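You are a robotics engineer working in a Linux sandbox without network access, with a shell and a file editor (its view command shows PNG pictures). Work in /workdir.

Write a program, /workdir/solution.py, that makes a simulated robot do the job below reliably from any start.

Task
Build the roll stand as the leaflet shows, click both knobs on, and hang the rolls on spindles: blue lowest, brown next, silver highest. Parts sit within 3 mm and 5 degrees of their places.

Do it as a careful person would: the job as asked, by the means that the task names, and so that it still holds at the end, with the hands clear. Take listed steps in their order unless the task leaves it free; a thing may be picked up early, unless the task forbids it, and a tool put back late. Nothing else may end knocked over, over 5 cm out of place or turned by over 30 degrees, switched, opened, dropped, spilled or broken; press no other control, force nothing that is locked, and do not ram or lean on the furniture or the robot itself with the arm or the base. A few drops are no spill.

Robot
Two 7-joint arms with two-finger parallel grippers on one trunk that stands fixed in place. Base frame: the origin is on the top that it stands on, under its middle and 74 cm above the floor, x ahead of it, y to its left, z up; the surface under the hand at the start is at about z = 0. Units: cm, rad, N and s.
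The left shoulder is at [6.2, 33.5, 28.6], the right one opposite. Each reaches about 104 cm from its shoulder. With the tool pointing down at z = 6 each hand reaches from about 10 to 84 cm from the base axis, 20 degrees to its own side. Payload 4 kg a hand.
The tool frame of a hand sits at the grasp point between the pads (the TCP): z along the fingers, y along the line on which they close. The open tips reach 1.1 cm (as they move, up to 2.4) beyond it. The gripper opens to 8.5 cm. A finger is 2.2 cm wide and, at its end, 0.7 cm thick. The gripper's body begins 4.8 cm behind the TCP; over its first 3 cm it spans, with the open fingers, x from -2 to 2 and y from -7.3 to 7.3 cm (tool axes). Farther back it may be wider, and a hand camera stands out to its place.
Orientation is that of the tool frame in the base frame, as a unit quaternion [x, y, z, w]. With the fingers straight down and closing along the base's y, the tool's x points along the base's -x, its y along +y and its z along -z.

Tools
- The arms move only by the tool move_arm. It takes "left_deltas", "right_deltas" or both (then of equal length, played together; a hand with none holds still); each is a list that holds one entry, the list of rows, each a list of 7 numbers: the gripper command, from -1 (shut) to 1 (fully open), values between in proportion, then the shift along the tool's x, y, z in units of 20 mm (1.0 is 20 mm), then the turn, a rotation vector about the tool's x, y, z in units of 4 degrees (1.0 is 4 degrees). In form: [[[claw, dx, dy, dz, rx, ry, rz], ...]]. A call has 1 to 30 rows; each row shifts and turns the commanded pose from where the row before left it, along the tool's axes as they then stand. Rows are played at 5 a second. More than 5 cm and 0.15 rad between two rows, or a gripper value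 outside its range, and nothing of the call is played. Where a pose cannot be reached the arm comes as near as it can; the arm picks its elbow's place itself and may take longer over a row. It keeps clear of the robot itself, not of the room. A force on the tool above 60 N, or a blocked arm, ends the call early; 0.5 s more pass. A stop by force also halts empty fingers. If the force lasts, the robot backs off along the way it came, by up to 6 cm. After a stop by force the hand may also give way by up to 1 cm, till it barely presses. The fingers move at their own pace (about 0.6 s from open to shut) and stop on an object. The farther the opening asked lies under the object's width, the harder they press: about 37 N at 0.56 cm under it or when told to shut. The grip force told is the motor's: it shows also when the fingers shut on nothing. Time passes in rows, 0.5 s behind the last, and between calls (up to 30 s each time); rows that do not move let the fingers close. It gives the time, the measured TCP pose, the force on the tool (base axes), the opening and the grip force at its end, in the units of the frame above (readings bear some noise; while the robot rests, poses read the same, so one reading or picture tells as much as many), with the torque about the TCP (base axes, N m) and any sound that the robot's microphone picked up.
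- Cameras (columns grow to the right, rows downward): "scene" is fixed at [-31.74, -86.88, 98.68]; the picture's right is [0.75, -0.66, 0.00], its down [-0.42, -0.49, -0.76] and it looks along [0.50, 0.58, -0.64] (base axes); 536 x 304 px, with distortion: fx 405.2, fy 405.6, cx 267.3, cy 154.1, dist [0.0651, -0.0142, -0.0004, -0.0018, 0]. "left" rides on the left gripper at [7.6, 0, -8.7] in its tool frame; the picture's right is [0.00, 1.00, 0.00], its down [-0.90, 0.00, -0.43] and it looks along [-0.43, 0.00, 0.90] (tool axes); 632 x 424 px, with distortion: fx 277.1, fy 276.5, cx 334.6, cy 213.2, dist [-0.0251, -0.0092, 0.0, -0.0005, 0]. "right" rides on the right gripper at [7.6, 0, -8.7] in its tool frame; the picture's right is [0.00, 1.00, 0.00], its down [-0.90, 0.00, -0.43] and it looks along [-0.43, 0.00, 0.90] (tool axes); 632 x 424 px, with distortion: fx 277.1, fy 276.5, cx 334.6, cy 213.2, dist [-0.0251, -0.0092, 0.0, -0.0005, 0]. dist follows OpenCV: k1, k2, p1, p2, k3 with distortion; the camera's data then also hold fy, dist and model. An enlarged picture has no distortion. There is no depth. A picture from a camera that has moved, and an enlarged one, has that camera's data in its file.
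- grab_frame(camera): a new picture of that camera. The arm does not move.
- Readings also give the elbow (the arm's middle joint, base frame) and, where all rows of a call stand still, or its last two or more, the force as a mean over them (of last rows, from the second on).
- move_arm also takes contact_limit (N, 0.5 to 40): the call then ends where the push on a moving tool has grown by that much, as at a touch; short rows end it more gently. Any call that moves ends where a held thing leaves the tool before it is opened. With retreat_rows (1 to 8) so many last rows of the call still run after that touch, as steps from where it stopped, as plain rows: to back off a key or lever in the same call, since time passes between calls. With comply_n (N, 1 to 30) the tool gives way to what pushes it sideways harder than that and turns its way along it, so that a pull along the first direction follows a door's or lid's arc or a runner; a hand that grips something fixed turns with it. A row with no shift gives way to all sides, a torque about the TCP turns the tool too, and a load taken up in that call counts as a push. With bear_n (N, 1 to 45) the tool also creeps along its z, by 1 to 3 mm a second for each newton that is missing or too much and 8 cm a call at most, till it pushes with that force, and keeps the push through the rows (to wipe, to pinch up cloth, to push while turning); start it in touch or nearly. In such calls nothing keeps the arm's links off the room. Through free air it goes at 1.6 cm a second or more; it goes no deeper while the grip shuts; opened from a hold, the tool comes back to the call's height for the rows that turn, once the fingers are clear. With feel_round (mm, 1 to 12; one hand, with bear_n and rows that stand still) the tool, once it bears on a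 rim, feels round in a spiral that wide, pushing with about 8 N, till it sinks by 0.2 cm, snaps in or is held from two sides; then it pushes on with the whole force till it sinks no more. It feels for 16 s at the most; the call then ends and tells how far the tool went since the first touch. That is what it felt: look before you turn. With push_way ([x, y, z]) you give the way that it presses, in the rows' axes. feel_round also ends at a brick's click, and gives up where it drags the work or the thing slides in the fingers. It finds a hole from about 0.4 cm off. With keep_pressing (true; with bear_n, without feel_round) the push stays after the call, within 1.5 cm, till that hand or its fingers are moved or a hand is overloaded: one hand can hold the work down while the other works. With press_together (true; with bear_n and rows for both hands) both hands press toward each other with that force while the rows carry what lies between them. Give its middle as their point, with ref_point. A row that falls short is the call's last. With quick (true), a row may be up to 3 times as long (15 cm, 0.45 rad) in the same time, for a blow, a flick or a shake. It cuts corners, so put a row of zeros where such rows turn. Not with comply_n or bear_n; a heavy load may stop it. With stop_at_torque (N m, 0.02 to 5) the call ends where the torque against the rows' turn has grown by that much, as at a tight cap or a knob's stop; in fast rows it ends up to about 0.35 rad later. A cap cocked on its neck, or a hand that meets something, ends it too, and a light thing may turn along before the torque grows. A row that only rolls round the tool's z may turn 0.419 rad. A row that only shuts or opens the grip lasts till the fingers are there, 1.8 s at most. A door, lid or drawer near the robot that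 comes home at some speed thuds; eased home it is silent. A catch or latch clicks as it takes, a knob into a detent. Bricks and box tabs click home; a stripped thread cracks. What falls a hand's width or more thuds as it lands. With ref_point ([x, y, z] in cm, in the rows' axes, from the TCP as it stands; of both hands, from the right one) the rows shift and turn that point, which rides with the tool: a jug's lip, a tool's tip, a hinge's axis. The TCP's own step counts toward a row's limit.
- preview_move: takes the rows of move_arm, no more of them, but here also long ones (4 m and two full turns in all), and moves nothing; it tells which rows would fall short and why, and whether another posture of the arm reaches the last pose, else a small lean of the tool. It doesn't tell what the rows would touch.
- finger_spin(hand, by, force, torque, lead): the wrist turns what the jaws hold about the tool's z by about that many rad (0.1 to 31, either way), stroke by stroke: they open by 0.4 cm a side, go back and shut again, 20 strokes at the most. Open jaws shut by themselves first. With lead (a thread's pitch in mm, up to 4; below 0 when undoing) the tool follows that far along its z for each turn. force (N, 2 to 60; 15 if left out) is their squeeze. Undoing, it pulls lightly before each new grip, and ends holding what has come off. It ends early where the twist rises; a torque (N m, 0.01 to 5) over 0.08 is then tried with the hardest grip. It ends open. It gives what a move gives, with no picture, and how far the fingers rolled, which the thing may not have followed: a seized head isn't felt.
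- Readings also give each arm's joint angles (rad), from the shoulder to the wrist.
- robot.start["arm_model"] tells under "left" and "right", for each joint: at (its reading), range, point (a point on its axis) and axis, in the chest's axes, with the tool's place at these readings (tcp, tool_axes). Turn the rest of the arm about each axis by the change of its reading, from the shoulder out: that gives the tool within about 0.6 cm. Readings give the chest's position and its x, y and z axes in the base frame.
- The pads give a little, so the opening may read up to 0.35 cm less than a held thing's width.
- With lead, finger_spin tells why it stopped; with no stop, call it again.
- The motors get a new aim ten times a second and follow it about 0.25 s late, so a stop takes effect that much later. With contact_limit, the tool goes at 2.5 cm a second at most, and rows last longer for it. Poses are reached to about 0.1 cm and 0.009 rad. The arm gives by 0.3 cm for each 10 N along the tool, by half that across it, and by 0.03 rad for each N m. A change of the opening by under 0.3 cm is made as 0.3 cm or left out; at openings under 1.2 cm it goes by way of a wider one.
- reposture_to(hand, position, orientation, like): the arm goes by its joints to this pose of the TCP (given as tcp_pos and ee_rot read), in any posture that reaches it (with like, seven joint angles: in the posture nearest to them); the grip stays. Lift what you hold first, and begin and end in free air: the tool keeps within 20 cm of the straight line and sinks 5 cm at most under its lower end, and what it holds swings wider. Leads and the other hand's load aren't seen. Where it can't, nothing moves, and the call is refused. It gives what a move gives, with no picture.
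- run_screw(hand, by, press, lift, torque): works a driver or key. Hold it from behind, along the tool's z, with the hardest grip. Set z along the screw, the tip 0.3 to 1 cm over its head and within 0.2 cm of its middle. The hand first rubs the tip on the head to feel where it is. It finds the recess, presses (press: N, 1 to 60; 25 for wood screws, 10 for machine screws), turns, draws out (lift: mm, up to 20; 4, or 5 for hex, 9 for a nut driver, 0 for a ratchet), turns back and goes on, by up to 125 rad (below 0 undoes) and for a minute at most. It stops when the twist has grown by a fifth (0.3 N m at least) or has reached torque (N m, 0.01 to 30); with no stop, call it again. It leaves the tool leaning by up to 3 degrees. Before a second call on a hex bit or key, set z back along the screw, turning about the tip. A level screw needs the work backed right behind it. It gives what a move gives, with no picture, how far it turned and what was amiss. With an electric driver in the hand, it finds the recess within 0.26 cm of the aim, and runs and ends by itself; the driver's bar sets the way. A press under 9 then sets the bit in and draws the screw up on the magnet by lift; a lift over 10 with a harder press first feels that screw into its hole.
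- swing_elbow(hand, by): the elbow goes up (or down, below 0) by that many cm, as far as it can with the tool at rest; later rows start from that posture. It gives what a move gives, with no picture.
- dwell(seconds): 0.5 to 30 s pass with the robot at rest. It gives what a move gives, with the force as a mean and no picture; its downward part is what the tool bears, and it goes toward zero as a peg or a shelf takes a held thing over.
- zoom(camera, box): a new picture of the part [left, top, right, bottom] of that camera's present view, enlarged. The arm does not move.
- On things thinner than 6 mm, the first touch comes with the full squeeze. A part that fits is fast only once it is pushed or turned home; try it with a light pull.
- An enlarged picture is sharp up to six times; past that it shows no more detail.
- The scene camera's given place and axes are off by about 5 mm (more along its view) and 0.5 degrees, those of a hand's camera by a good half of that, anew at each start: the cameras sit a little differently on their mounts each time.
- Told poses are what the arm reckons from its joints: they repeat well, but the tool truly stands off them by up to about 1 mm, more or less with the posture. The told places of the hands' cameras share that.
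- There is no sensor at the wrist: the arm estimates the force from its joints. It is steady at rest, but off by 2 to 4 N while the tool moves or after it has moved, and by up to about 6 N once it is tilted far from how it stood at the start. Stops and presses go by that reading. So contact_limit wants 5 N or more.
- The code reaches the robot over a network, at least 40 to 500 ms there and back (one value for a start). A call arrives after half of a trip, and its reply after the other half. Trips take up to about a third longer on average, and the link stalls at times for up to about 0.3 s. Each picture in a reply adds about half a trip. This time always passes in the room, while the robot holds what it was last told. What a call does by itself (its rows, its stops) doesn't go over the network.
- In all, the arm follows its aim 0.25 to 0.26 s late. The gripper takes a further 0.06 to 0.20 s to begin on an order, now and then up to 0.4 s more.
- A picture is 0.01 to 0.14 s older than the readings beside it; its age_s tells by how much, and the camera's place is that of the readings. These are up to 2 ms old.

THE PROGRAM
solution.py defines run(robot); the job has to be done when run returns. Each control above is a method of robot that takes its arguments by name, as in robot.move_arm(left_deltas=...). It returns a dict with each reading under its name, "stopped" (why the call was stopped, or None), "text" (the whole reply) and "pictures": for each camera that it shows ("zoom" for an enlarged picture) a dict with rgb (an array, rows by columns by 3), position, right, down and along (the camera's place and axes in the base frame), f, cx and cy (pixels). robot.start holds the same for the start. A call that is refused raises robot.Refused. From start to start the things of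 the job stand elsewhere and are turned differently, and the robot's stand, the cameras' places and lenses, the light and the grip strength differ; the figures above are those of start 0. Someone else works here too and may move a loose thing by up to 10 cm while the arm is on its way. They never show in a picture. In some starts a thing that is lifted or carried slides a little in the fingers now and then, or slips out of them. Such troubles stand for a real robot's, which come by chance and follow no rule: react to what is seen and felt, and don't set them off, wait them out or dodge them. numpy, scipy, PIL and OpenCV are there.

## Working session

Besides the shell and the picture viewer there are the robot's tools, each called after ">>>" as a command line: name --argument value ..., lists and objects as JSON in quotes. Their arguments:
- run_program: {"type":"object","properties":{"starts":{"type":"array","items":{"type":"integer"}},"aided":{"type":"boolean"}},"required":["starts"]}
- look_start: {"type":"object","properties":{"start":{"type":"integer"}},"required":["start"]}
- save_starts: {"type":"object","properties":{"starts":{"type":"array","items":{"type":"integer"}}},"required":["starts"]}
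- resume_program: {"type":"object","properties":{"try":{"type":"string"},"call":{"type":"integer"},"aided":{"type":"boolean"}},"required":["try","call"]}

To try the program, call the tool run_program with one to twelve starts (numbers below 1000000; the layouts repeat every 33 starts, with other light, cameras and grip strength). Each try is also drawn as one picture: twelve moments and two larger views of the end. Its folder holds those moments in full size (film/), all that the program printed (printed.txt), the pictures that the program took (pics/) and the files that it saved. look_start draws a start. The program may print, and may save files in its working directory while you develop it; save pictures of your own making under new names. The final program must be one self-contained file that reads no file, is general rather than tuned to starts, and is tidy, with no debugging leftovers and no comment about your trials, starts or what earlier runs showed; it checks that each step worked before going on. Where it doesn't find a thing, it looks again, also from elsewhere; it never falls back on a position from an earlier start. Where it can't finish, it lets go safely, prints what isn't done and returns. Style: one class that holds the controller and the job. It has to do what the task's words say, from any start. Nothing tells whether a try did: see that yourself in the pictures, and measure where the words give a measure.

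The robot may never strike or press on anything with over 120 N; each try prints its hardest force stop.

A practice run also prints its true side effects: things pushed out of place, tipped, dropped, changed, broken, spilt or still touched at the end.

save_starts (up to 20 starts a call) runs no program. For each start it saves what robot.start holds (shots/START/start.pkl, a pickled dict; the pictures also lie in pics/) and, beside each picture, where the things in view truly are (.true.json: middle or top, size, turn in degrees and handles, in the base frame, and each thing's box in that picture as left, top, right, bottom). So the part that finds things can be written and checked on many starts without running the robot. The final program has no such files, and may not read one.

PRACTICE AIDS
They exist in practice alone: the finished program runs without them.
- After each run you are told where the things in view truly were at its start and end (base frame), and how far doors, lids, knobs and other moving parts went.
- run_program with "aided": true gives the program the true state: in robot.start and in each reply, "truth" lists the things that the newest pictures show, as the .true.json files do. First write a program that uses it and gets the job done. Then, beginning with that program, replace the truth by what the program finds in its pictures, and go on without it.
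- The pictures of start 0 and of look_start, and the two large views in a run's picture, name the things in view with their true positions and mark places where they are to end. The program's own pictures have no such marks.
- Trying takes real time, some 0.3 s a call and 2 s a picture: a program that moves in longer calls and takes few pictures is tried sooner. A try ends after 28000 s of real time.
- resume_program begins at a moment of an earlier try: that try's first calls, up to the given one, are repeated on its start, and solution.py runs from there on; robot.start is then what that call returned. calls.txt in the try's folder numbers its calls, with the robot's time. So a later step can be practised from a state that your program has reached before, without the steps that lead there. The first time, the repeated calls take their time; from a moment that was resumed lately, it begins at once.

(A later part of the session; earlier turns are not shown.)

```bash
cd /workdir; cat dev/p1_shapes.py
```

```text
"""Builds the roll stand of the leaflet and hangs the three rolls on it.

Parts are found by fitting their outlines to the pictures of the hand cameras.  Grips and paths are
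chosen with a model of the arms and the bench, and each step is checked before the next begins.
Lengths are in cm, angles in degrees (joints in rad), and poses are 4 x 4 matrices.
"""
import heapq
import itertools
from functools import lru_cache, partial
from types import SimpleNamespace as Record

import cv2
import numpy as np
from scipy import fft
from scipy.spatial.transform import Rotation

HANDS = ("left", "right")
OTHER = {"left": "right", "right": "left"}
X, Y, Z = np.eye(3)
OPEN = 8.5
SHORT = "it fell short"


# ---------------------------------------------------------------- poses

def shift(x=0.0, y=0.0, z=0.0):
    pose = np.eye(4)
    pose[:3, 3] = x, y, z
    return pose


def turn(axis, degrees):
    pose = np.eye(4)
    pose[:3, :3] = cv2.Rodrigues(np.asarray(axis, float) * np.radians(degrees))[0]
    return pose


def frame(x, y, origin=(0, 0, 0)):
    """The pose with this x axis, and its y axis as near to y as can be."""
    pose = shift(*origin)
    z = unit(np.cross(x, y))
    pose[:3, :3] = np.column_stack([unit(x), np.cross(z, unit(x)), z])
    return pose


def motion(step):
    """The pose for six numbers: a shift and a rotation vector in degrees."""
    return shift(*step[:3]) @ turn(step[3:], 1.0)


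def gap(a, b):
    """The six numbers that lead from pose a to pose b, in a's axes."""
    between = inverse(a) @ b
    return np.r_[between[:3, 3], Rotation.from_matrix(between[:3, :3]).as_rotvec(degrees=True)]


def inverse(pose):
    back = np.eye(4)
    back[:3, :3] = pose[:3, :3].T
    back[:3, 3] = -pose[:3, :3].T @ pose[:3, 3]
    return back


def moved(pose, points):
    return points @ pose[:3, :3].T + pose[:3, 3]


def norm(vectors):
    return np.sqrt(np.sum(np.square(vectors), axis=-1))


def unit(vectors):
    return np.asarray(vectors, float) / np.maximum(norm(vectors), 1e-9)[..., None]


def heading(vector):
    return np.degrees(np.arctan2(vector[1], vector[0]))


def angle(a, b):
    return np.degrees(np.arccos(np.clip(unit(a) @ unit(b), -1, 1)))


def carried(pose, balls):
    """Balls are rows of x, y, z and radius."""
    return np.c_[moved(pose, balls[:, :3]), balls[:, 3]]


def apart(balls, others):
    """The least distance between two sets of balls."""
    squares = np.sum(balls[:, :3] ** 2, 1)[:, None] + np.sum(others[:, :3] ** 2, 1) - 2 * balls[:, :3] @ others[:, :3].T
    return np.min(np.sqrt(np.maximum(squares, 0)) - balls[:, 3:] - others[:, 3], initial=np.inf)


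def spaced(a, b, step):
    """Evenly spaced points between a and b, the ends left out."""
    count = max(1, int(round(norm(np.subtract(b, a)) / step)))
    return np.add(a, np.outer((np.arange(count) + 0.5) / count, np.subtract(b, a)))


def levelled(pose):
    """The pose flat on the bench that has this one's place and heading."""
    return shift(*pose[:2, 3]) @ turn(Z, heading(pose[:3, 0]))


def upright(pose):
    """Whether the x axis, which is a knob's way from bore to top, points up."""
    return pose[2, 0] > 0.8


def level_ways(a, b):
    """The two ways round from pose a to pose b along which the x axis stays level, the shorter first."""
    yaws = [heading(pose[:3, 0]) for pose in (a, b)]
    spins = [np.degrees(np.arctan2(pose[2, 1], pose[2, 2])) for pose in (a, b)]
    short = (yaws[1] - yaws[0] + 180) % 360 - 180
    for turned in (short, short - np.copysign(360, short)):
        ends = np.r_[a[:3, 3], yaws[0], spins[0]], np.r_[b[:3, 3], yaws[0] + turned, spins[1]]
        yield [shift(*at[:3]) @ turn(Z, at[3]) @ turn(X, at[4]) for at in np.linspace(*ends, int(abs(turned) / 21) + 3)]


def line(stops, step=4.0, degrees=8.0):
    """Poses along the straight lines through the stops, the first stop left out."""
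    poses = []
    for a, b in zip(stops, stops[1:]):
        way = gap(a, b)
        count = max(1, int(np.ceil(norm(way[:3]) / step)), int(np.ceil(norm(way[3:]) / degrees)))
        poses += [a @ motion(way * (k + 1) / count) for k in range(count)]
    return poses


# ---------------------------------------------------------------- shapes

GRID, CELL = 0.05, 0.5


def solid(rings, span=None, place=np.eye(4)):
    """An outline with its holes, drawn out along z over the span, or without a span spun about x."""
    rings = [np.array(ring, float) for ring in rings]
    if span is None:
        rings = [np.vstack([rings[0], rings[0][::-1] * [1, -1]])]
    low, high = rings[0].min(0), rings[0].max(0)
    corner = low - 1.0
    inside = np.zeros(np.ceil((high + 1.0 - corner) / GRID).astype(int)[::-1], np.uint8)
    cv2.fillPoly(inside, [np.round((ring - corner) / GRID * 16).astype(np.int32) for ring in rings], 1, shift=4)
    field = GRID * (cv2.distanceTransform(1 - inside, cv2.DIST_L2, 5) - cv2.distanceTransform(inside, cv2.DIST_L2, 5))
    depth = span or (low[1], high[1])
    return Record(rings=rings, span=span, place=place, back=inverse(place), corner=corner, field=field + GRID * inside,
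                  low=np.r_[low, depth[0]], high=np.r_[high, depth[1]])


def depth_in(piece, points):
    """Signed distance to a solid, of points in its own axes."""
    flat = points[..., :2] if piece.span else np.stack([points[..., 0], norm(points[..., 1:])], -1)
    cell = (flat - piece.corner) / GRID
    held = np.clip(cell, 0, np.array(piece.field.shape[::-1]) - 1)
    index = np.rint(held).astype(int)
    across = piece.field[index[..., 1], index[..., 0]]
    beyond = GRID * norm(cell - held)
    across = np.where(beyond > 0, np.maximum(np.hypot(across, beyond), 0.9 + beyond), across)
    if not piece.span:
        return across
    along = np.maximum(piece.span[0] - points[..., 2], points[..., 2] - piece.span[1])
    return np.where((across > 0) & (along > 0), np.hypot(across, along), np.maximum(across, along))


def distance(shape, points):
    return np.min([depth_in(piece, moved(piece.back, points)) for piece in shape.solids], axis=0)


def edge_points(piece, step):
    """Rows of point, direction and the normals of both faces, along the sharp edges of a solid."""
    rows = []
    if not piece.span:
        profile = piece.rings[0][:len(piece.rings[0]) // 2]
        if np.all(profile[0] == profile[-1]):
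            profile = np.vstack([profile, profile[1]])
        for before, at, after in zip(profile, profile[1:], profile[2:]):
            normals = unit(np.array([at - before, after - at]))[:, ::-1] * [-1, 1]
            for a in np.linspace(0, 2 * np.pi, max(16, int(2 * np.pi * at[1] / step)), endpoint=False):
                out = np.array([0, np.cos(a), np.sin(a)])
                rows.append([at[0] * X + at[1] * out, np.cross(X, out)] + [n[0] * X + n[1] * out for n in normals])
    for k, ring in enumerate(piece.rings if piece.span else []):
        ring = np.c_[ring, np.zeros(len(ring))]
        ways = unit(np.roll(ring, -1, 0) - ring)
        outward = np.sign(np.cross(ring, np.roll(ring, -1, 0))[:, 2].sum()) * (-1 if k else 1)
        normals = outward * np.cross(ways, Z)
        for i, (a, b) in enumerate(zip(ring, np.roll(ring, -1, 0))):
            for height, face in zip(piece.span, (-Z, Z)):
                rows += [[p + height * Z, ways[i], normals[i], face] for p in spaced(a, b, step)]
            if angle(ways[i - 1], ways[i]) > 24:
                rows += [[p, Z, normals[i - 1], normals[i]]
                         for p in spaced(a + piece.span[0] * Z, a + piece.span[1] * Z, step)]
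    rows = np.array(rows) @ piece.place[:3, :3].T
    rows[:, 0] += piece.place[:3, 3]
    return rows


def limb_points(piece, eye, step):
    """Rows like those of edge_points, along the outline that a spun solid shows to the eye."""
    eye, profile = moved(piece.back, eye), piece.rings[0][:len(piece.rings[0]) // 2]
    rows = [np.zeros((0, 4, 3))]
    for a, b in zip(profile, profile[1:]):
        ahead, up = unit(b - a)
        if ahead > 0.5 and a[1] > 0:
            x, radius = spaced(a, b, step).T
            reach = np.clip((radius + up * (eye[0] - x) / ahead) / max(norm(eye[1:]), 1e-6), -1, 1)
            for side in (-1, 1):
                round_by = np.arctan2(eye[2], eye[1]) + side * np.arccos(reach)
                out = np.c_[0 * x, np.cos(round_by), np.sin(round_by)]
                points, normals = np.outer(x, X) + radius[:, None] * out, ahead * out - up * X
                lean = 0.3 * unit(eye - points)
                rows.append(np.stack([points, ahead * X + up * out, normals + lean, normals - lean], 1)[abs(reach) < 1])
    rows = np.vstack(rows) @ piece.place[:3, :3].T
    rows[:, 0] += piece.place[:3, 3]
    return rows


def skin_points(piece, step):
    """Rows of point and normal, spread over the faces of a solid."""
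    rows = []
    if piece.span:
        cells = np.array(list(itertools.product(*[spaced([a], [b], step)[:, 0] for a, b in zip(piece.low, piece.high)][:2], [0.0])))
        cells = cells[depth_in(piece, cells + np.mean(piece.span) * Z) < -0.2]
        rows += [[p + height * Z, face] for height, face in zip(piece.span, (-Z, Z)) for p in cells]
        ring = np.c_[piece.rings[0], np.full(len(piece.rings[0]), np.mean(piece.span))]
        outward = np.sign(np.cross(ring, np.roll(ring, -1, 0))[:, 2].sum())
        for a, b in zip(ring, np.roll(ring, -1, 0)):
            rows += [[p, outward * np.cross(unit(b - a), Z)] for p in spaced(a, b, step)]
    else:
        profile = piece.rings[0][:len(piece.rings[0]) // 2]
        for a, b in zip(profile, profile[1:]):
            n = unit(b - a)[::-1] * [-1, 1]
            for p, t in itertools.product(spaced(a, b, step), np.linspace(0, 2 * np.pi, 12, endpoint=False)):
                out = np.array([0, np.cos(t), np.sin(t)])
                rows.append([p[0] * X + p[1] * out, n[0] * X + n[1] * out])
    rows = np.array(rows) @ piece.place[:3, :3].T
    rows[:, 0] += piece.place[:3, 3]
    return rows


def shape(solids, colour=None, step=0.4, width=None):
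    """A rigid thing; width is what the fingers span when they hold it."""
    edges = np.vstack([edge_points(piece, step) for piece in solids])
    skin = np.vstack([skin_points(piece, 2 * step) for piece in solids])
    points = np.vstack([edges[::2, 0], skin[:, 0]])
    middle = (points.min(0) + points.max(0)) / 2
    return Record(solids=solids, colour=colour, width=width, edges=edges, skin=skin, points=points, step=step,
                  middle=middle, radius=norm(points - middle).max())


def oblong(x, y, radius=0.0, at=(0, 0)):
    """Outline with half sizes x and y, and rounded corners."""
    ring = []
    for k, signs in enumerate([(1, 1), (-1, 1), (-1, -1), (1, -1)]):
        for a in np.radians(90 * k + (np.linspace(0, 90, 5) if radius else np.zeros(1))):
            ring.append(np.multiply(signs, [x - radius, y - radius]) + radius * np.array([np.cos(a), np.sin(a)]) + at)
    return ring


def circle(radius, at):
    return [np.add(at, [radius * np.cos(a), radius * np.sin(a)]) for a in np.radians(np.arange(0, 360, 20))]


def mirrored(half):
    return [(-x, y) for x, y in half[::-1]] + list(half)


def notch(x, floor, half, rise, flare):
    """A panel's notch, from its higher side to its lower one."""
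    top, (wider, lower) = floor + rise, flare
    side = [(half + wider, top), (half, top - lower), (half, floor)]
    return [(x + a, y) for a, y in side] + [(x - a, y) for a, y in side[::-1]]


def roll_shape(radius, width, colour):
    profile = [(-ROLL_END, CORE), (-ROLL_END, radius), (ROLL_END, radius), (ROLL_END, CORE), (-ROLL_END, CORE)]
    return shape([solid([profile])], colour, width=width)


def tray_shape(cradles, height, reach):
    posts = [solid([oblong(reach, 0.5, at=(x, y))], (1, height)) for x in cradles for y in (-7.7, 7.7)]
    return shape([solid([oblong(15, 15)], (0, 1))] + posts, "grey", step=1.0)


# The stand's axes: x along the spindles, y from the low front to the high back, z up from the bench.
SLOT_X, BASE_TOP = 11.3, 2.0
RAIL_Y, RAIL_FLOOR, RAIL_NOTCH = -9.2, 2.3, 1.2
STUD_Y, POST_TOP, STUD_TOP = 9.3, 12.6, 14.7
SEATS = {"silver": (5.5, 7.8), "brown": (0.0, 5.8), "blue": (-5.5, 3.8)}
CORE, SPINDLE_RADIUS, NECK_RADIUS, SPINDLE_END, ROLL_END = 1.3, 0.8, 0.4, 14.5, 9.97
SAG = CORE - SPINDLE_RADIUS
KNOB_HEIGHT = KNOB_WIDTH = 2.1
KNOB_LEVELS = KNOB_HEIGHT / 2 + np.array([0, 1, BASE_TOP, BASE_TOP + POST_TOP + 1])

PANEL_OUTLINE = ([(-10.5, 0), (-6, 0), (-6, -0.8), (-5.8, -1), (5.8, -1), (6, -0.8), (6, 0), (10.5, 0),
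                  (10.5, POST_TOP), (8.3, POST_TOP), (8.3, 9.8)]
                 + notch(*SEATS["silver"], 0.55, 2.0, (0.35, 0.7)) + [(3.7, 9.8), (1.8, 7.8)]
                 + notch(*SEATS["brown"], 0.55, 2.0, (0.35, 0.7)) + [(-1.8, 7.8), (-3.7, 5.8)]
                 + notch(*SEATS["blue"], 0.55, 2.0, (0.35, 0.7)) + [(-7.3, 5.8), (-8.0, 3.5)]
                 + notch(RAIL_Y, RAIL_FLOOR, 0.59, 1.2, (0.12, 0.3)) + [(-10.5, 3.5)])
STUD = solid([[(0, 0), (0, 0.4), (2.0, 0.4), (2.1, 0.3), (2.1, 0)]], place=frame(Y, -X, (STUD_Y, POST_TOP, 0)))
SLOTS = [oblong(0.65, 6.05, at=(x, 0)) for x in (-SLOT_X, SLOT_X)]
SHAPES = {
    "base": shape([solid([oblong(13.5, 11, 1.0)] + SLOTS, (0, BASE_TOP))] + [solid([slot], (0, 0.9)) for slot in SLOTS],
                  "wood", step=0.5),
    "panel": shape([solid([PANEL_OUTLINE], (-0.6, 0.6)), STUD], "wood", step=0.3, width=1.2),
    "rail": shape([solid([mirrored([(10.5, -1.5), (10.65, -1.2), (10.65, -0.3), (11.95, -0.3), (11.95, -1.2),
                                    (12.1, -1.5), (13.3, -1.5), (13.3, 1.5)])], (-0.5, 0.5))], "dark", step=0.3, width=1.0),
    "tie": shape([solid([oblong(13.3, 1.4, 0.55)] + [circle(0.5, (x, 0)) for x in (-SLOT_X, SLOT_X)],
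                        (-0.5, 0.5))], "dark", step=0.3, width=2.8),
    "knob": shape([solid([[(-1.05, 0.6), (-1.05, 0.92), (0.6, 1.04), (1.05, 0.68), (1.05, 0), (0.35, 0), (0.35, 0.45),
                           (-0.9, 0.45), (-1.05, 0.6)]])], "red", step=0.15, width=KNOB_WIDTH),
    "spindle": shape([solid([mirrored([(10.1, 0.8), (10.45, NECK_RADIUS), (12.15, NECK_RADIUS), (12.5, 0.8), (14.25, 0.8),
                                       (SPINDLE_END, 0.55), (SPINDLE_END, 0)])])], "white", step=0.3, width=1.6),
    "silver": roll_shape(1.77, 3.5, "silver"),
    "brown": roll_shape(2.2, 4.3, "brown"),
    "blue": roll_shape(2.07, 4.1, "blue"),
    "left tray": tray_shape((-11, -4, 3.3), 3.5, 2.5),
    "right tray": tray_shape((-7.3, -2.5, 2.3, 7.6), 2.4, 1.7),
    "leaflet": shape([solid([[(0, 0), (19.3, 0), (19.3, 26.5)]], (-21, 21), frame(X, Z))], "white", step=1.0),
    "mast foot": shape([solid([oblong(9.5, 3, at=(-1.5, 0))], (0, 11)), solid([circle(5.5, (0, 0))], (0, 8))], step=3.0),
}
UPRIGHT, ON_END, DOWN = frame(X, Z), frame(Z, Y), frame(-X, Y)
CAMERA, CAMERA_PITCH = np.array([7.65, 0, -8.66]), 25.4

# How each kind of part rests at first, and the leeway of that guess.
FLAT, RACKED, LOOSE = (0.7, 0.7, 0.1, 0.2, 0.2, 2.5), (0.8, 0.8, 0.1, 0.7, 0.3, 2.5), (0.8, 0.8, 0.9, 0.1, 4.0, 2.5)
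< truncated lines 328-419 >
....5, 1.0), (90, 0.35, 0.25, 5.0, 0.8), (75, 0.3, 0.5, 4.2, 1.4),
                 (60, 0.2, 0.25, 4.6, 1.4), (45, 0, 0, 5.0, 1.4), (135, 0, 0, 5.0, 1.4), (150, 0.2, -0.15, 5.3, 1.4)]

# Holds at a spindle's end: where the tips are, how far the hand leans outward, and the cost.
SPINDLE_HOLDS = [(-13.75, -0.9, 25, 0.0), (-13.65, -0.9, 15, 0.8), (-13.55, -0.22, 25, 1.2), (-13.45, -0.9, 0, 3.0), (-13.45, -0.5, 0, 3.5)]


def new_hold(cost, pose, width, clearance, proper=True):
    """The tool's pose in the part's axes, what the fingers span there, and how far they open to get there or away."""
    return Record(cost=cost, pose=pose, width=width, opening=width + clearance, proper=proper)


def pinches(kind, tips, way, across, pitches, clearance, cost=0.0, width=None):
    """Holds with the finger tips at a point of the part; with a width of their own they are only makeshifts."""
    part, found, proper = SHAPES[kind], [], width is None
    width = width or part.width
    balls = hand_balls(width)
    balls = balls[balls[:, 3] > 0.2]
    for pitch in pitches:
        pose = frame(np.cross(across, way), across, tips) @ shift(z=-0.9) @ turn(Y, pitch) @ shift(z=0.9 - tip_depth(width))
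        if np.min(distance(part, moved(pose, balls[:, :3])) - balls[:, 3]) > 0.1:
            found.append(new_hold(cost + abs(pitch - pitches[0]) / 15, pose, width, clearance, proper))
    return found


@lru_cache(maxsize=None)
def holds(kind):
    """The ways to hold a kind of part, the best first; the camera is mostly on the side of the nearer end."""
    some, many = (0, 15, -15), (0, 15, -15, 30, -30, 45, -45)
    if kind == "panel":
        found = [hold for side, cost in ((-1, 0.0), (1, 0.3)) for depth, more in ((5.8, 0.0), (6.5, 0.5))
                 for hold in pinches(kind, (2.4, depth, 0), -Y, side * Z, many[:5], 1.8, cost + more)]
    elif kind == "rail":
        found = pinches(kind, (4.5, -0.1, 0), -Y, Z, many, 2.0) + pinches(kind, (4.5, 0.3, 0), -Y, Z, many, 2.0, 0.5)
    elif kind == "tie":
        found = pinches(kind, (4.5, 0, -0.8), -Z, -Y, many, 1.6) + pinches(kind, (4.5, 0, -0.25), -Z, -Y, many, 1.6, 0.8)
    elif kind == "knob":
        found = [hold for tips, cost in ((-0.6, 0.0), (-0.25, 0.7))
                 for hold in pinches(kind, (tips, 0, 0), -X, Y, many, 2.0, cost)]
        for side, (degrees, x, z, cost, clearance) in itertools.product((1, -1), TURNING_HOLDS):
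            pose = shift(x, 0, side * z) @ turn(Y, side * degrees - 90) @ shift(z=-tip_depth(KNOB_WIDTH))
            found.append(new_hold(cost, pose, KNOB_WIDTH, clearance))
    elif kind == "spindle":
        found = [hold for x, tips, pitch, cost in SPINDLE_HOLDS for hold in pinches(kind, (x, 0, tips), -Z, -Y, [pitch], 1.8, cost)]
    else:
        found = [hold for tips, cost in ((-1.4, 0.0), (-0.9, 0.7), (-0.5, 1.8)) for hold in pinches(kind, (0, 0, tips), -Z, -Y, some, 1.6, cost)]
        found += [hold for x in (0, 1.2, -1.2, 2.3, -2.3, 3.5, -3.5)
                  for hold in pinches(kind, (x, 0, -0.8), -Z, -Y, some, 1.0, 1.8 + 1.4 * abs(x))]
    return sorted(found, key=lambda hold: hold.cost)


@lru_cache(maxsize=None)
def makeshifts(kind):
    """All ways to take a part that has fallen, also those from which the other hand has to take it over."""
    if kind == "knob":
        return []
    if kind == "panel":
        grips = [((x, y, 0.3 * face), face * Z, across, width, cost) for face in (1, -1)
                 for x, y, across, width, cost in ((-5.3, 2.4, Y, 6.8, 0.0), (9.4, 11.2, X, 2.2, 2.0))]
        grips += [((x, y, 0), way, Z, 1.2, 1.0) for x, y, way in ((-8, 1.7, X), (8, 3, -X), (0, 1.5, Y), (-7, 2.5, -Y))]
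    elif kind in ("rail", "tie"):
        grips = [((x, 0, 0.25 * face), face * Z, Y, {"rail": 3.0, "tie": 2.8}[kind], abs(x - 4) / 4) for face in (1, -1) for x in (4, 0, 8.5)]
        grips += [((x, 0.2 * edge, 0), edge * Y, Z, 1.0, abs(x - 4) / 4) for edge in (1, -1) for x in (4, 0, 8)]
    else:
        grips = [((x, 0, -0.5), -Z, Y, SHAPES[kind].width, x / 4) for x in (0, 4, 7.5)]
    found = [hold for (tips, way, across, width, cost), side, (clearance, more) in itertools.product(grips, (1, -1), ((1.6, 4), (0.7, 7)))
             for hold in pinches(kind, tips, way, side * across, (0, 25, -25), clearance, cost + more, width)]
    return sorted(found + holds(kind), key=lambda hold: hold.cost)


def easiest(choices):
    return min(choices, key=lambda choice: choice[0], default=(np.inf, None, None))


def twins(kind, pose):
    """All poses in which the part looks as it does in this one."""
    if kind == "panel":
        return [pose]
    if kind in ("rail", "tie"):
        flips = [np.eye(4), turn(Y, 180)] + [turn(X, 180), turn(Z, 180)] * (kind == "tie")
        return [pose @ flip for flip in flips]
    if abs(pose[2, 0]) < 0.8:
        pose = frame(pose[:3, 0], np.cross(Z, pose[:3, 0]), pose[:3, 3])
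    if kind == "knob":
        return [pose @ turn(X, spin) for spin in range(0, 360, 30 if abs(pose[2, 0]) > 0.8 else 15)]
    spins = [0] + [side * spin for spin in (8, 14, 20, 27, 35, 45, 54, 62, 70) for side in (1, -1)]
    return [pose @ turn(Z, flip) @ turn(X, spin) for flip in (0, 180) for spin in spins]


# ---------------------------------------------------------------- pictures

# Mean and spread of log(red / green), log(blue / green) and log(green), against the bench's colour.
COLOURS = {"wood": ((0.12, -0.39, -0.35), (0.07, 0.12, 0.55)), "dark": ((0.21, -0.02, -0.95), (0.08, 0.10, 0.50)),
           "red": ((0.85, 0.10, -1.20), (0.30, 0.20, 0.70)), "white": ((-0.03, 0.08, 0.20), (0.06, 0.07, 0.33)),
           "blue": ((-0.55, 0.50, -0.50), (0.20, 0.18, 0.60)), "brown": ((0.28, -0.41, -0.65), (0.07, 0.13, 0.50)),
           "silver": ((-0.01, 0.04, -0.30), (0.09, 0.14, 0.90)), "grey": ((-0.06, 0.14, -0.45), (0.06, 0.07, 0.35))}


def likeness(tints, colour):
    """From 0 to 1, how much these tints look like the colour."""
    mean, spread = COLOURS[colour]
    return 1 / (1 + (np.sum(np.square((tints - np.float32(mean)) / np.float32(spread)), -1) / 4) ** 2)


def project(view, points):
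    """Pixels and depths of points in a view."""
    seen = moved(inverse(view.pose), points)
    depth = seen[..., 2]
    flat = seen[..., :2] / np.maximum(depth, 0.3)[..., None]
    k1, k2, p1, p2, k3 = view.dist
    square = np.minimum(np.sum(flat ** 2, -1, keepdims=True), 2.4)
    flat = flat * (1 + square * (k1 + square * (k2 + square * k3)) + 2 * (np.clip(flat, -2, 2) @ [p2, p1])[..., None]) + square * [p2, p1]
    return flat * view.focal + view.centre, depth


def sample(image, pixels):
    if not len(pixels):
        return np.zeros(pixels.shape[:-1] + image.shape[2:])
    maps = np.float32(pixels).reshape(len(pixels), -1, 2)
    found = cv2.remap(image, maps, None, cv2.INTER_LINEAR, borderMode=cv2.BORDER_REPLICATE)
    return found.reshape(pixels.shape[:-1] + image.shape[2:])


def in_sight(view, pixels, depths):
    """Which points lie in the picture and not behind the robot."""
    inside = np.all((pixels > 5) & (pixels < np.array(view.image.shape[1::-1]) - 6), -1) & (depths > 3)
    return inside & (depths < sample(view.screen, pixels / 4))


def hull(view, points):
    """A mask of what these points span in the view."""
    mask, (pixels, depths) = np.zeros(view.image.shape[:2], np.float32), project(view, points)
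    if np.sum(depths > 1) > 2:
        cv2.fillConvexPoly(mask, cv2.convexHull(np.int32(pixels[depths > 1])), 1.0)
    return mask


def hidden(points, eye, part, margin):
    """Which points this part hides from the eye."""
    back = inverse(part.pose)
    points, shape = moved(back, points), part.shape
    rays = unit(moved(back, eye) - points)
    nearest = np.sum((shape.middle - points) * rays, 1)
    half = np.sqrt(np.maximum((shape.radius + 0.5) ** 2 - norm(shape.middle - points) ** 2 + nearest ** 2, 0))
    gone, end = np.maximum(nearest - half, 0.2), np.minimum(nearest + half, norm(moved(back, eye) - points))
    found, going = np.zeros(len(points), bool), np.flatnonzero(end > gone)
    while len(going):
        clear = distance(shape, points[going] + gone[going, None] * rays[going])
        found[going] = clear < margin
        gone[going] += np.maximum(clear - margin, 0.3)
        going = going[~found[going] & (gone[going] < end[going])]
    return found


def outline(part, view, others):
    """The part's edges in sight: points, pixels, outward directions, pixels per cm of shift, and which are its rim."""
    eye = view.pose[:3, 3]
    own_eye = moved(inverse(part.pose), eye)
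    rows = np.vstack([part.shape.edges] + [limb_points(piece, own_eye, part.shape.step)
                                           for piece in part.shape.solids if not piece.span])
    rays = unit(own_eye - rows[:, 0])
    facing = np.sum(rows[:, 2:] * rays[:, None], -1)
    keep = (facing.max(1) > 0.1) & (norm(np.cross(rays, rows[:, 1])) > 0.3)
    rows, rim = rows[keep] @ part.pose[:3, :3].T, facing[keep].min(1) < 0.03
    points = rows[:, 0] + part.pose[:3, 3]
    keep = in_sight(view, *project(view, points)) if len(points) else np.zeros(0, bool)
    for other in [part] + [thing for thing in others if thing is not part]:
        keep[keep] = ~hidden(points[keep], eye, other, -0.06 if other is part else 0.03)
    rows, rim, points = rows[keep], rim[keep], points[keep]
    pixels = project(view, points)[0]
    slopes = (project(view, points[:, None] + 0.01 * np.eye(3))[0] - pixels[:, None]) / 0.01
    across = unit(np.einsum("nij,ni->nj", slopes, rows[:, 1]))[:, ::-1] * [1, -1]
    across *= np.where(np.einsum("nij,ni,nj->n", slopes, rows[:, 2] + rows[:, 3], across) < 0, -1, 1)[:, None]
    return Record(points=points, pixels=pixels, across=across, rim=rim, gain=np.einsum("nij,nj->ni", slopes, across))


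def steps_across(view, edges, colour, reach):
    """The likeliest colour steps across each edge, within reach pixels: their offsets and weights."""
    offsets = np.arange(-reach - 3, reach + 3.1, 0.5)
    lines = edges.pixels[:, None] + offsets[:, None] * edges.across[:, None]
    along = edges.across[:, None, ::-1] * [1.2, -1.2]
    before, on, after = [sample(view.image, lines + k * along) for k in (-1, 0, 1)]
    strip = (before + on + after) / 3
    level = (strip[:, :-8] + strip[:, 8:]) / 2

    def size(change):
        plain = np.sum(change * unit(level), -1)
        return np.sqrt(np.maximum(5 * np.sum(change ** 2, -1) - 4 * plain ** 2, 0))

    rise = size(strip[:, 6:-2] - strip[:, 2:-6])
    slant = size((after - before)[:, 4:-4]) / 1.2
    low, top, high = rise[:, :-2], rise[:, 1:-1], rise[:, 2:]
    places = offsets[5:-5] + 0.25 * (high - low) / np.maximum(2 * top - low - high, 1e-6) * ((top >= low) & (top > high))
    weights = ((top >= low) & (top > high)) * top ** 2 / (top ** 2 + (0.06 * norm(level[:, 1:-1]) + 4) ** 2 + 2 * slant[:, 1:-1] ** 2)
    like = likeness(sample(view.tints, lines), colour)
    inner, outer = like[:, 1:-9], like[:, 9:-1]
    weights *= np.where(edges.rim[:, None], (0.2 + 0.8 * inner) * (1 - 0.4 * outer), 0.2 + 0.6 * np.maximum(inner, outer))
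    best = np.argsort(-weights, 1)[:, :3 + int(reach / 6)]
    return np.take_along_axis(places, best, 1), np.take_along_axis(weights, best, 1)


def edge_field(image, strong):
    """Cosine and sine of twice the direction across each edge, faded out where the step is less than strong."""
    down, right = np.gradient(image, axis=(0, 1))
    return np.array([np.sum(right ** 2 - down ** 2, -1), 2 * np.sum(right * down, -1)]) / (np.sum(right ** 2 + down ** 2, -1) + strong ** 2)


@lru_cache(maxsize=None)
def sketch(kind):
    """A part's outline in a few points round its middle, the way it runs at each, and to which of four sides each belongs."""
    part = SHAPES[kind]
    ring = np.array(PANEL_OUTLINE if kind == "panel" else oblong(*part.solids[0].high[:2])) - part.middle[:2]
    points, ways = np.transpose([(point, unit(b - a)) for a, b in zip(ring, np.roll(ring, -1, 0)) if norm(b - a) > 1.5
                                 for point in spaced(a, b, 2.5)], (1, 0, 2))
    return points, ways, np.eye(4)[np.rint(np.arctan2(*ways.T) * 2 / np.pi).astype(int) % 4]


def sketch_match(kind, middles, turns, views, fields):
    """For many poses at once, how well the part's sketch lies on the views' edge fields; a long part shows its flank to any eye."""
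    (points, ways, sides), axes = sketch(kind), turns.as_matrix().transpose(0, 2, 1)[:, :2]
    hits, counts = 0.0, 0.0
    for view, field in zip(views, fields):
        if kind != "panel":
            axes[:, 1] = unit(np.cross(middles - view.pose[:3, 3], axes[:, 0]))
        pixels, depths = project(view, middles[:, None] + points @ axes)
        right, down = unit(project(view, middles[:, None] + (points + 0.2 * ways) @ axes)[0] - pixels).transpose(2, 0, 1)
        seen = in_sight(view, pixels, depths)
        along = np.sum(sample(field, pixels) * np.dstack([down ** 2 - right ** 2, -2 * right * down]), -1)
        hits += np.sqrt((np.clip(along, 0, 1) * seen) @ sides).sum(1)
        counts += np.sqrt(seen @ sides).sum(1)
    return hits / (counts + np.sqrt(sides.sum(0)).sum())


def unlike(middles, turns, order, least, size, count):
    """The first so many of the poses in this order that differ from all earlier ones by at least that much, at the middle or the ends."""
    order, kept = order[:20 * count + 2000], []
    middles, ways = middles[order], turns[order].apply(X)
    left = np.ones(len(order), bool)
    while len(kept) < count and left.any():
        k = np.argmax(left)
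        kept.append(order[k])
        left &= norm(middles - middles[k]) + size * norm(np.cross(ways, ways[k])) > least
    return np.array(kept)


def leverage(edges, pose):
    """How each edge moves in the picture with the six numbers of a motion about this pose."""
    return np.c_[edges.gain @ pose[:3, :3], np.radians(np.cross(edges.points - pose[:3, 3], edges.gain)) @ pose[:3, :3]]


def align(slopes, places, weights, scales, firsts, expected, spread, blurs):
    """From each first guess, the motion that lays the edges on colour steps; gives the best one."""
    tries, noise = firsts, np.hypot(0.5, 0.025 * scales)
    for blur in blurs:
        width = np.hypot(noise + 0.3, blur * scales)
        off = places - (tries @ slopes.T)[..., None]
        votes = weights * np.exp(-0.5 * (off / width[:, None]) ** 2)
        total = votes.sum(-1) + 0.2
        trust = 0.25 / (total * (noise ** 2 + 0.1 * (blur * scales) ** 2))
        normal = (slopes.T * (trust * votes.sum(-1))[:, None]) @ slopes + np.diag(1 / spread ** 2)
        pull = (trust * np.sum(votes * off, -1)) @ slopes + (expected - tries) / spread ** 2
        tries = tries + np.linalg.solve(normal, pull[..., None])[..., 0]
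    merit = 0.25 * np.log(total).sum(1) - 0.5 * np.sum(((tries - expected) / spread) ** 2, 1)
    return tries[np.argmax(merit)]


class Trouble(Exception):
    """A step did not work out."""
```

```bash
cd /workdir; sed -n 326,421p dev/p1_shapes.py
```

```text
# How each kind of part rests at first, and the leeway of that guess.
FLAT, RACKED, LOOSE = (0.7, 0.7, 0.1, 0.2, 0.2, 2.5), (0.8, 0.8, 0.1, 0.7, 0.3, 2.5), (0.8, 0.8, 0.9, 0.1, 4.0, 2.5)
STILL, IN_HAND = (0.5, 0.5, 0.03, 0.1, 0.1, 1.5), (0.4, 0.1, 0.3, 0.3, 2.0, 0.3)
TUMBLED, IN_ROLL = (1.0, 1.0, 1.0, 6.0, 6.0, 4.0), (0.8, 0.2, 0.2, 0.1, 1.0, 0.7)
RELEASE, GENTLE, RACK_PITCH, SPRING = 0.6, 10.0, 4.7, 0.1
SURE = {"base": 0.25, "left tray": 0.1, "right tray": 0.1, "leaflet": 0.2, "panel": 0.3, "rail": 0.38, "tie": 0.4,
        "spindle": 0.28, "silver": 0.25, "brown": 0.4, "blue": 0.4, "knob": 0.25}
RESTS = {"base": [(np.eye(4), FLAT)], "left tray": [(np.eye(4), FLAT)], "right tray": [(np.eye(4), FLAT)],
         "panel": [(shift(z=2) @ UPRIGHT, (1.2, 1.2, 0.1, 1.0, 0.3, 3.0))], "rail": [(shift(z=2.5) @ UPRIGHT, RACKED)],
         "tie": [(shift(z=2.3), RACKED)], "spindle": [(shift(z=2.6), RACKED)],
         "silver": [(shift(z=2.4), LOOSE)], "brown": [(shift(z=3.4), LOOSE)], "blue": [(shift(z=3.3), LOOSE)],
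         "knob": [(shift(z=1.5) @ ON_END, (0.5, 0.5, 0.5, 1, 1, 0.1))]}
FALLEN = {kind: [(shift(z=height + 0.8) @ turn(X, flip), (0.8, 0.8, 0.8, 4.0, 4.0, 2.5)) for flip in (0, 180)[:1 + (kind == "panel")]]
          for kind, height in dict(panel=0.6, rail=0.5, tie=0.5, spindle=0.8, silver=1.75, brown=2.15, blue=2.05).items()}
FALLEN["knob"] = [(shift(z=level) @ stance, (0.5, 0.5, 0.15, 1.0, 1.0, 6.0)) for level in KNOB_LEVELS[:3] for stance in (ON_END, np.eye(4))]
STANCES = [ON_END, ON_END @ turn(Z, 180)] + [turn(Z, yaw) for yaw in range(0, 360, 30)]

# Where the parts belong, in the stand's axes, and the offsets from there by which they come in.
PLACES = {"panel": [shift(x, 0, BASE_TOP) @ frame(Y, Z) for x in (-SLOT_X, SLOT_X)],
          "rail": [shift(0, RAIL_Y, BASE_TOP + RAIL_FLOOR - RAIL_NOTCH + 1.5) @ UPRIGHT],
          "tie": [shift(0, STUD_Y, BASE_TOP + POST_TOP + 0.5)],
          "knob": [shift(x, STUD_Y, BASE_TOP + POST_TOP + 1 + KNOB_HEIGHT / 2) @ ON_END for x in (-SLOT_X, SLOT_X)],
          **{roll: [shift(0, y, BASE_TOP + floor + NECK_RADIUS - SAG)] for roll, (y, floor) in SEATS.items()}}
ENTRIES = {"panel": [(0, 0, 4.0), (0, 0, 1.6)], "rail": [(0, 0, 6.0), (0, 0, 3.0)], "tie": [(0, 0, 5.0), (0, 0, 2.6)],
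           "knob": [(0, 0, 4.5), (0, 0, 1.8)], **dict.fromkeys(SEATS, [(0, -2, 16.0), (0, -1, 6.0), (0, 0, 3.3)])}

# A spindle's way into a roll, as offsets from there: first alongside it, where both cameras see both, then through.
ASIDE, ALONGSIDE, BEFORE, BEGUN = (-26.0, 6.2, 0), (-4.5, 6.2, 0), (-26.0, 0, 0), (-23.0, 0, 0)

# Where the hands may meet, with y towards the side of the one that holds the part, and the cost.
MEETING_SPOTS = [(x, y, z, abs(x - 34) / 30 + abs(y - 14) / 30 + (z - 25) / 8) for x in (34, 42, 28) for y in (16, 6, 26, -4) for z in (25, 31)]

# Where on the base a knob can be set down on its way to a stud.
KNOB_SPOTS = [(x, y, KNOB_LEVELS[2]) for x, y in ((0, 0), (0, 4), (0, -4), (4, 0), (-4, 0))]

# How far a load may have slid in the fingers: along the tool's x and z, and about its y.
SLIDES = [shift(x, 0, z) @ turn(Y, pitch) for x, z in ((0, 0), (0, 0.8), (0, 1.6), (-1, 0.3), (1, 0.3))
          for pitch in (0, 8, -8, 16, -16, 26, -26, 37, -37, 48, -48)]

BENCH = np.array(list(itertools.product(np.arange(-2, 70, 1.5), np.arange(-75, 75, 1.5), [0.0])))

# Where a stud may be, from where it was seen.
NEARBY = np.array(list(itertools.product(np.linspace(-0.6, 0.6, 41), repeat=2)))


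def in_roll(roll):
    """Guesses at a spindle that lies in this roll."""
    return [(shift(z=-SAG) @ roll.pose @ shift(along), IN_ROLL) for along in np.linspace(-15, 15, 21)]


def viewpoint(target, reach, yaw, lean=0.0):
    """The tool pose whose camera looks at the target from so far, leaning so much from straight down."""
    camera = shift(*target) @ turn(Z, yaw) @ turn(Y, -lean) @ DOWN @ shift(z=-reach)
    return camera @ turn(Y, CAMERA_PITCH) @ shift(*-CAMERA)


def tip_depth(opening):
    """How far the finger tips reach beyond the TCP at this opening."""
    return np.sqrt(5.72 ** 2 - (3.71 - (OPEN - opening) / 2) ** 2) - 3.25


@lru_cache(maxsize=None)
def finger_pieces(opening):
    """Convex pieces of one finger: half width along x, and outline in the tool's y and z."""
    pad, tip = opening / 2, tip_depth(opening)
    knuckle = [np.interp(opening, (0, 3, 5.5, OPEN), v) for v in ((5.7, 6.1, 6.3, 6.35), (-6.7, -7.3, -8.05, -9.0))]
    return [(1.1, [(pad, tip), (pad + 0.7, tip), (pad + 0.7, tip - 3.8), (pad, tip - 3.8)]),
            (0.7, [(pad + 0.7, tip - 0.7), (pad + 1.3, tip - 0.7), (pad + 2.8, tip - 4.2), (pad + 0.7, tip - 3.8)]),
            (1.4, [(pad + 1.3, tip - 3.8), (pad + 3.1, tip - 4.6), (knuckle[0] + 0.65, knuckle[1]),
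                   (knuckle[0], knuckle[1] - 0.6), (pad + 1.3, tip - 5.4)]),
            (1.9, [(pad + 0.1, tip - 3.9), (pad + 1.3, tip - 3.9), (2.2, -8.0), (0.7, -8.0)])]


@lru_cache(maxsize=None)
def hand_balls(opening):
    """The hand as rows of x, y, z and radius in the tool's axes, with the room that each needs."""
    balls = []
    for k, (half, outline) in enumerate(finger_pieces(opening)):
        for a, b in zip(outline, outline[1:] + outline[:1]):
            for y, z in [a] + list(spaced(a, b, 0.6 if k < 2 else 1.0)):
                balls += [(x, side * y, z, 0.1 if k < 2 else 0.3) for x in (-half, 0, half) for side in (-1, 1)]
    balls += [(x, y, -5.8, 1.5) for x in (-1, 1) for y in (-2, 0, 2)]
    balls += [(0, y, -8.3, 3.0) for y in (-2, 2)]
    balls += [(0, 0, z, 4.6) for z in (-11.5, -14.5)] + [(0, 0, z, 5.0) for z in (-18, -22, -26)]
    balls += [(x, y, z, 1.7) for x, z in ((8.0, -9.4), (8.6, -11.0), (5.5, -11.8)) for y in (-1.1, 1.1)]
    balls += [(-4.0, y, z, 1.9) for y in (-1.2, 1.2) for z in (-9.5, -11.8)]
    balls += [(5.0, y, -16.5, 3.4) for y in (-2.2, 2.2)]
    return np.array(balls)


# ---------------------------------------------------------------- holds

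# Holds for turning a knob over: the angle off its top, where the tips are, the cost, and the fingers' clearance.
TURNING_HOLDS = [(90, 0.35, 0.6, 4.0, 2.0), (90, 0.35, 0.6, 4.5, 1.0), (90, 0.35, 0.25, 5.0, 0.8), (75, 0.3, 0.5, 4.2, 1.4),
                 (60, 0.2, 0.25, 4.6, 1.4), (45, 0, 0, 5.0, 1.4), (135, 0, 0, 5.0, 1.4), (150, 0.2, -0.15, 5.3, 1.4)]
```

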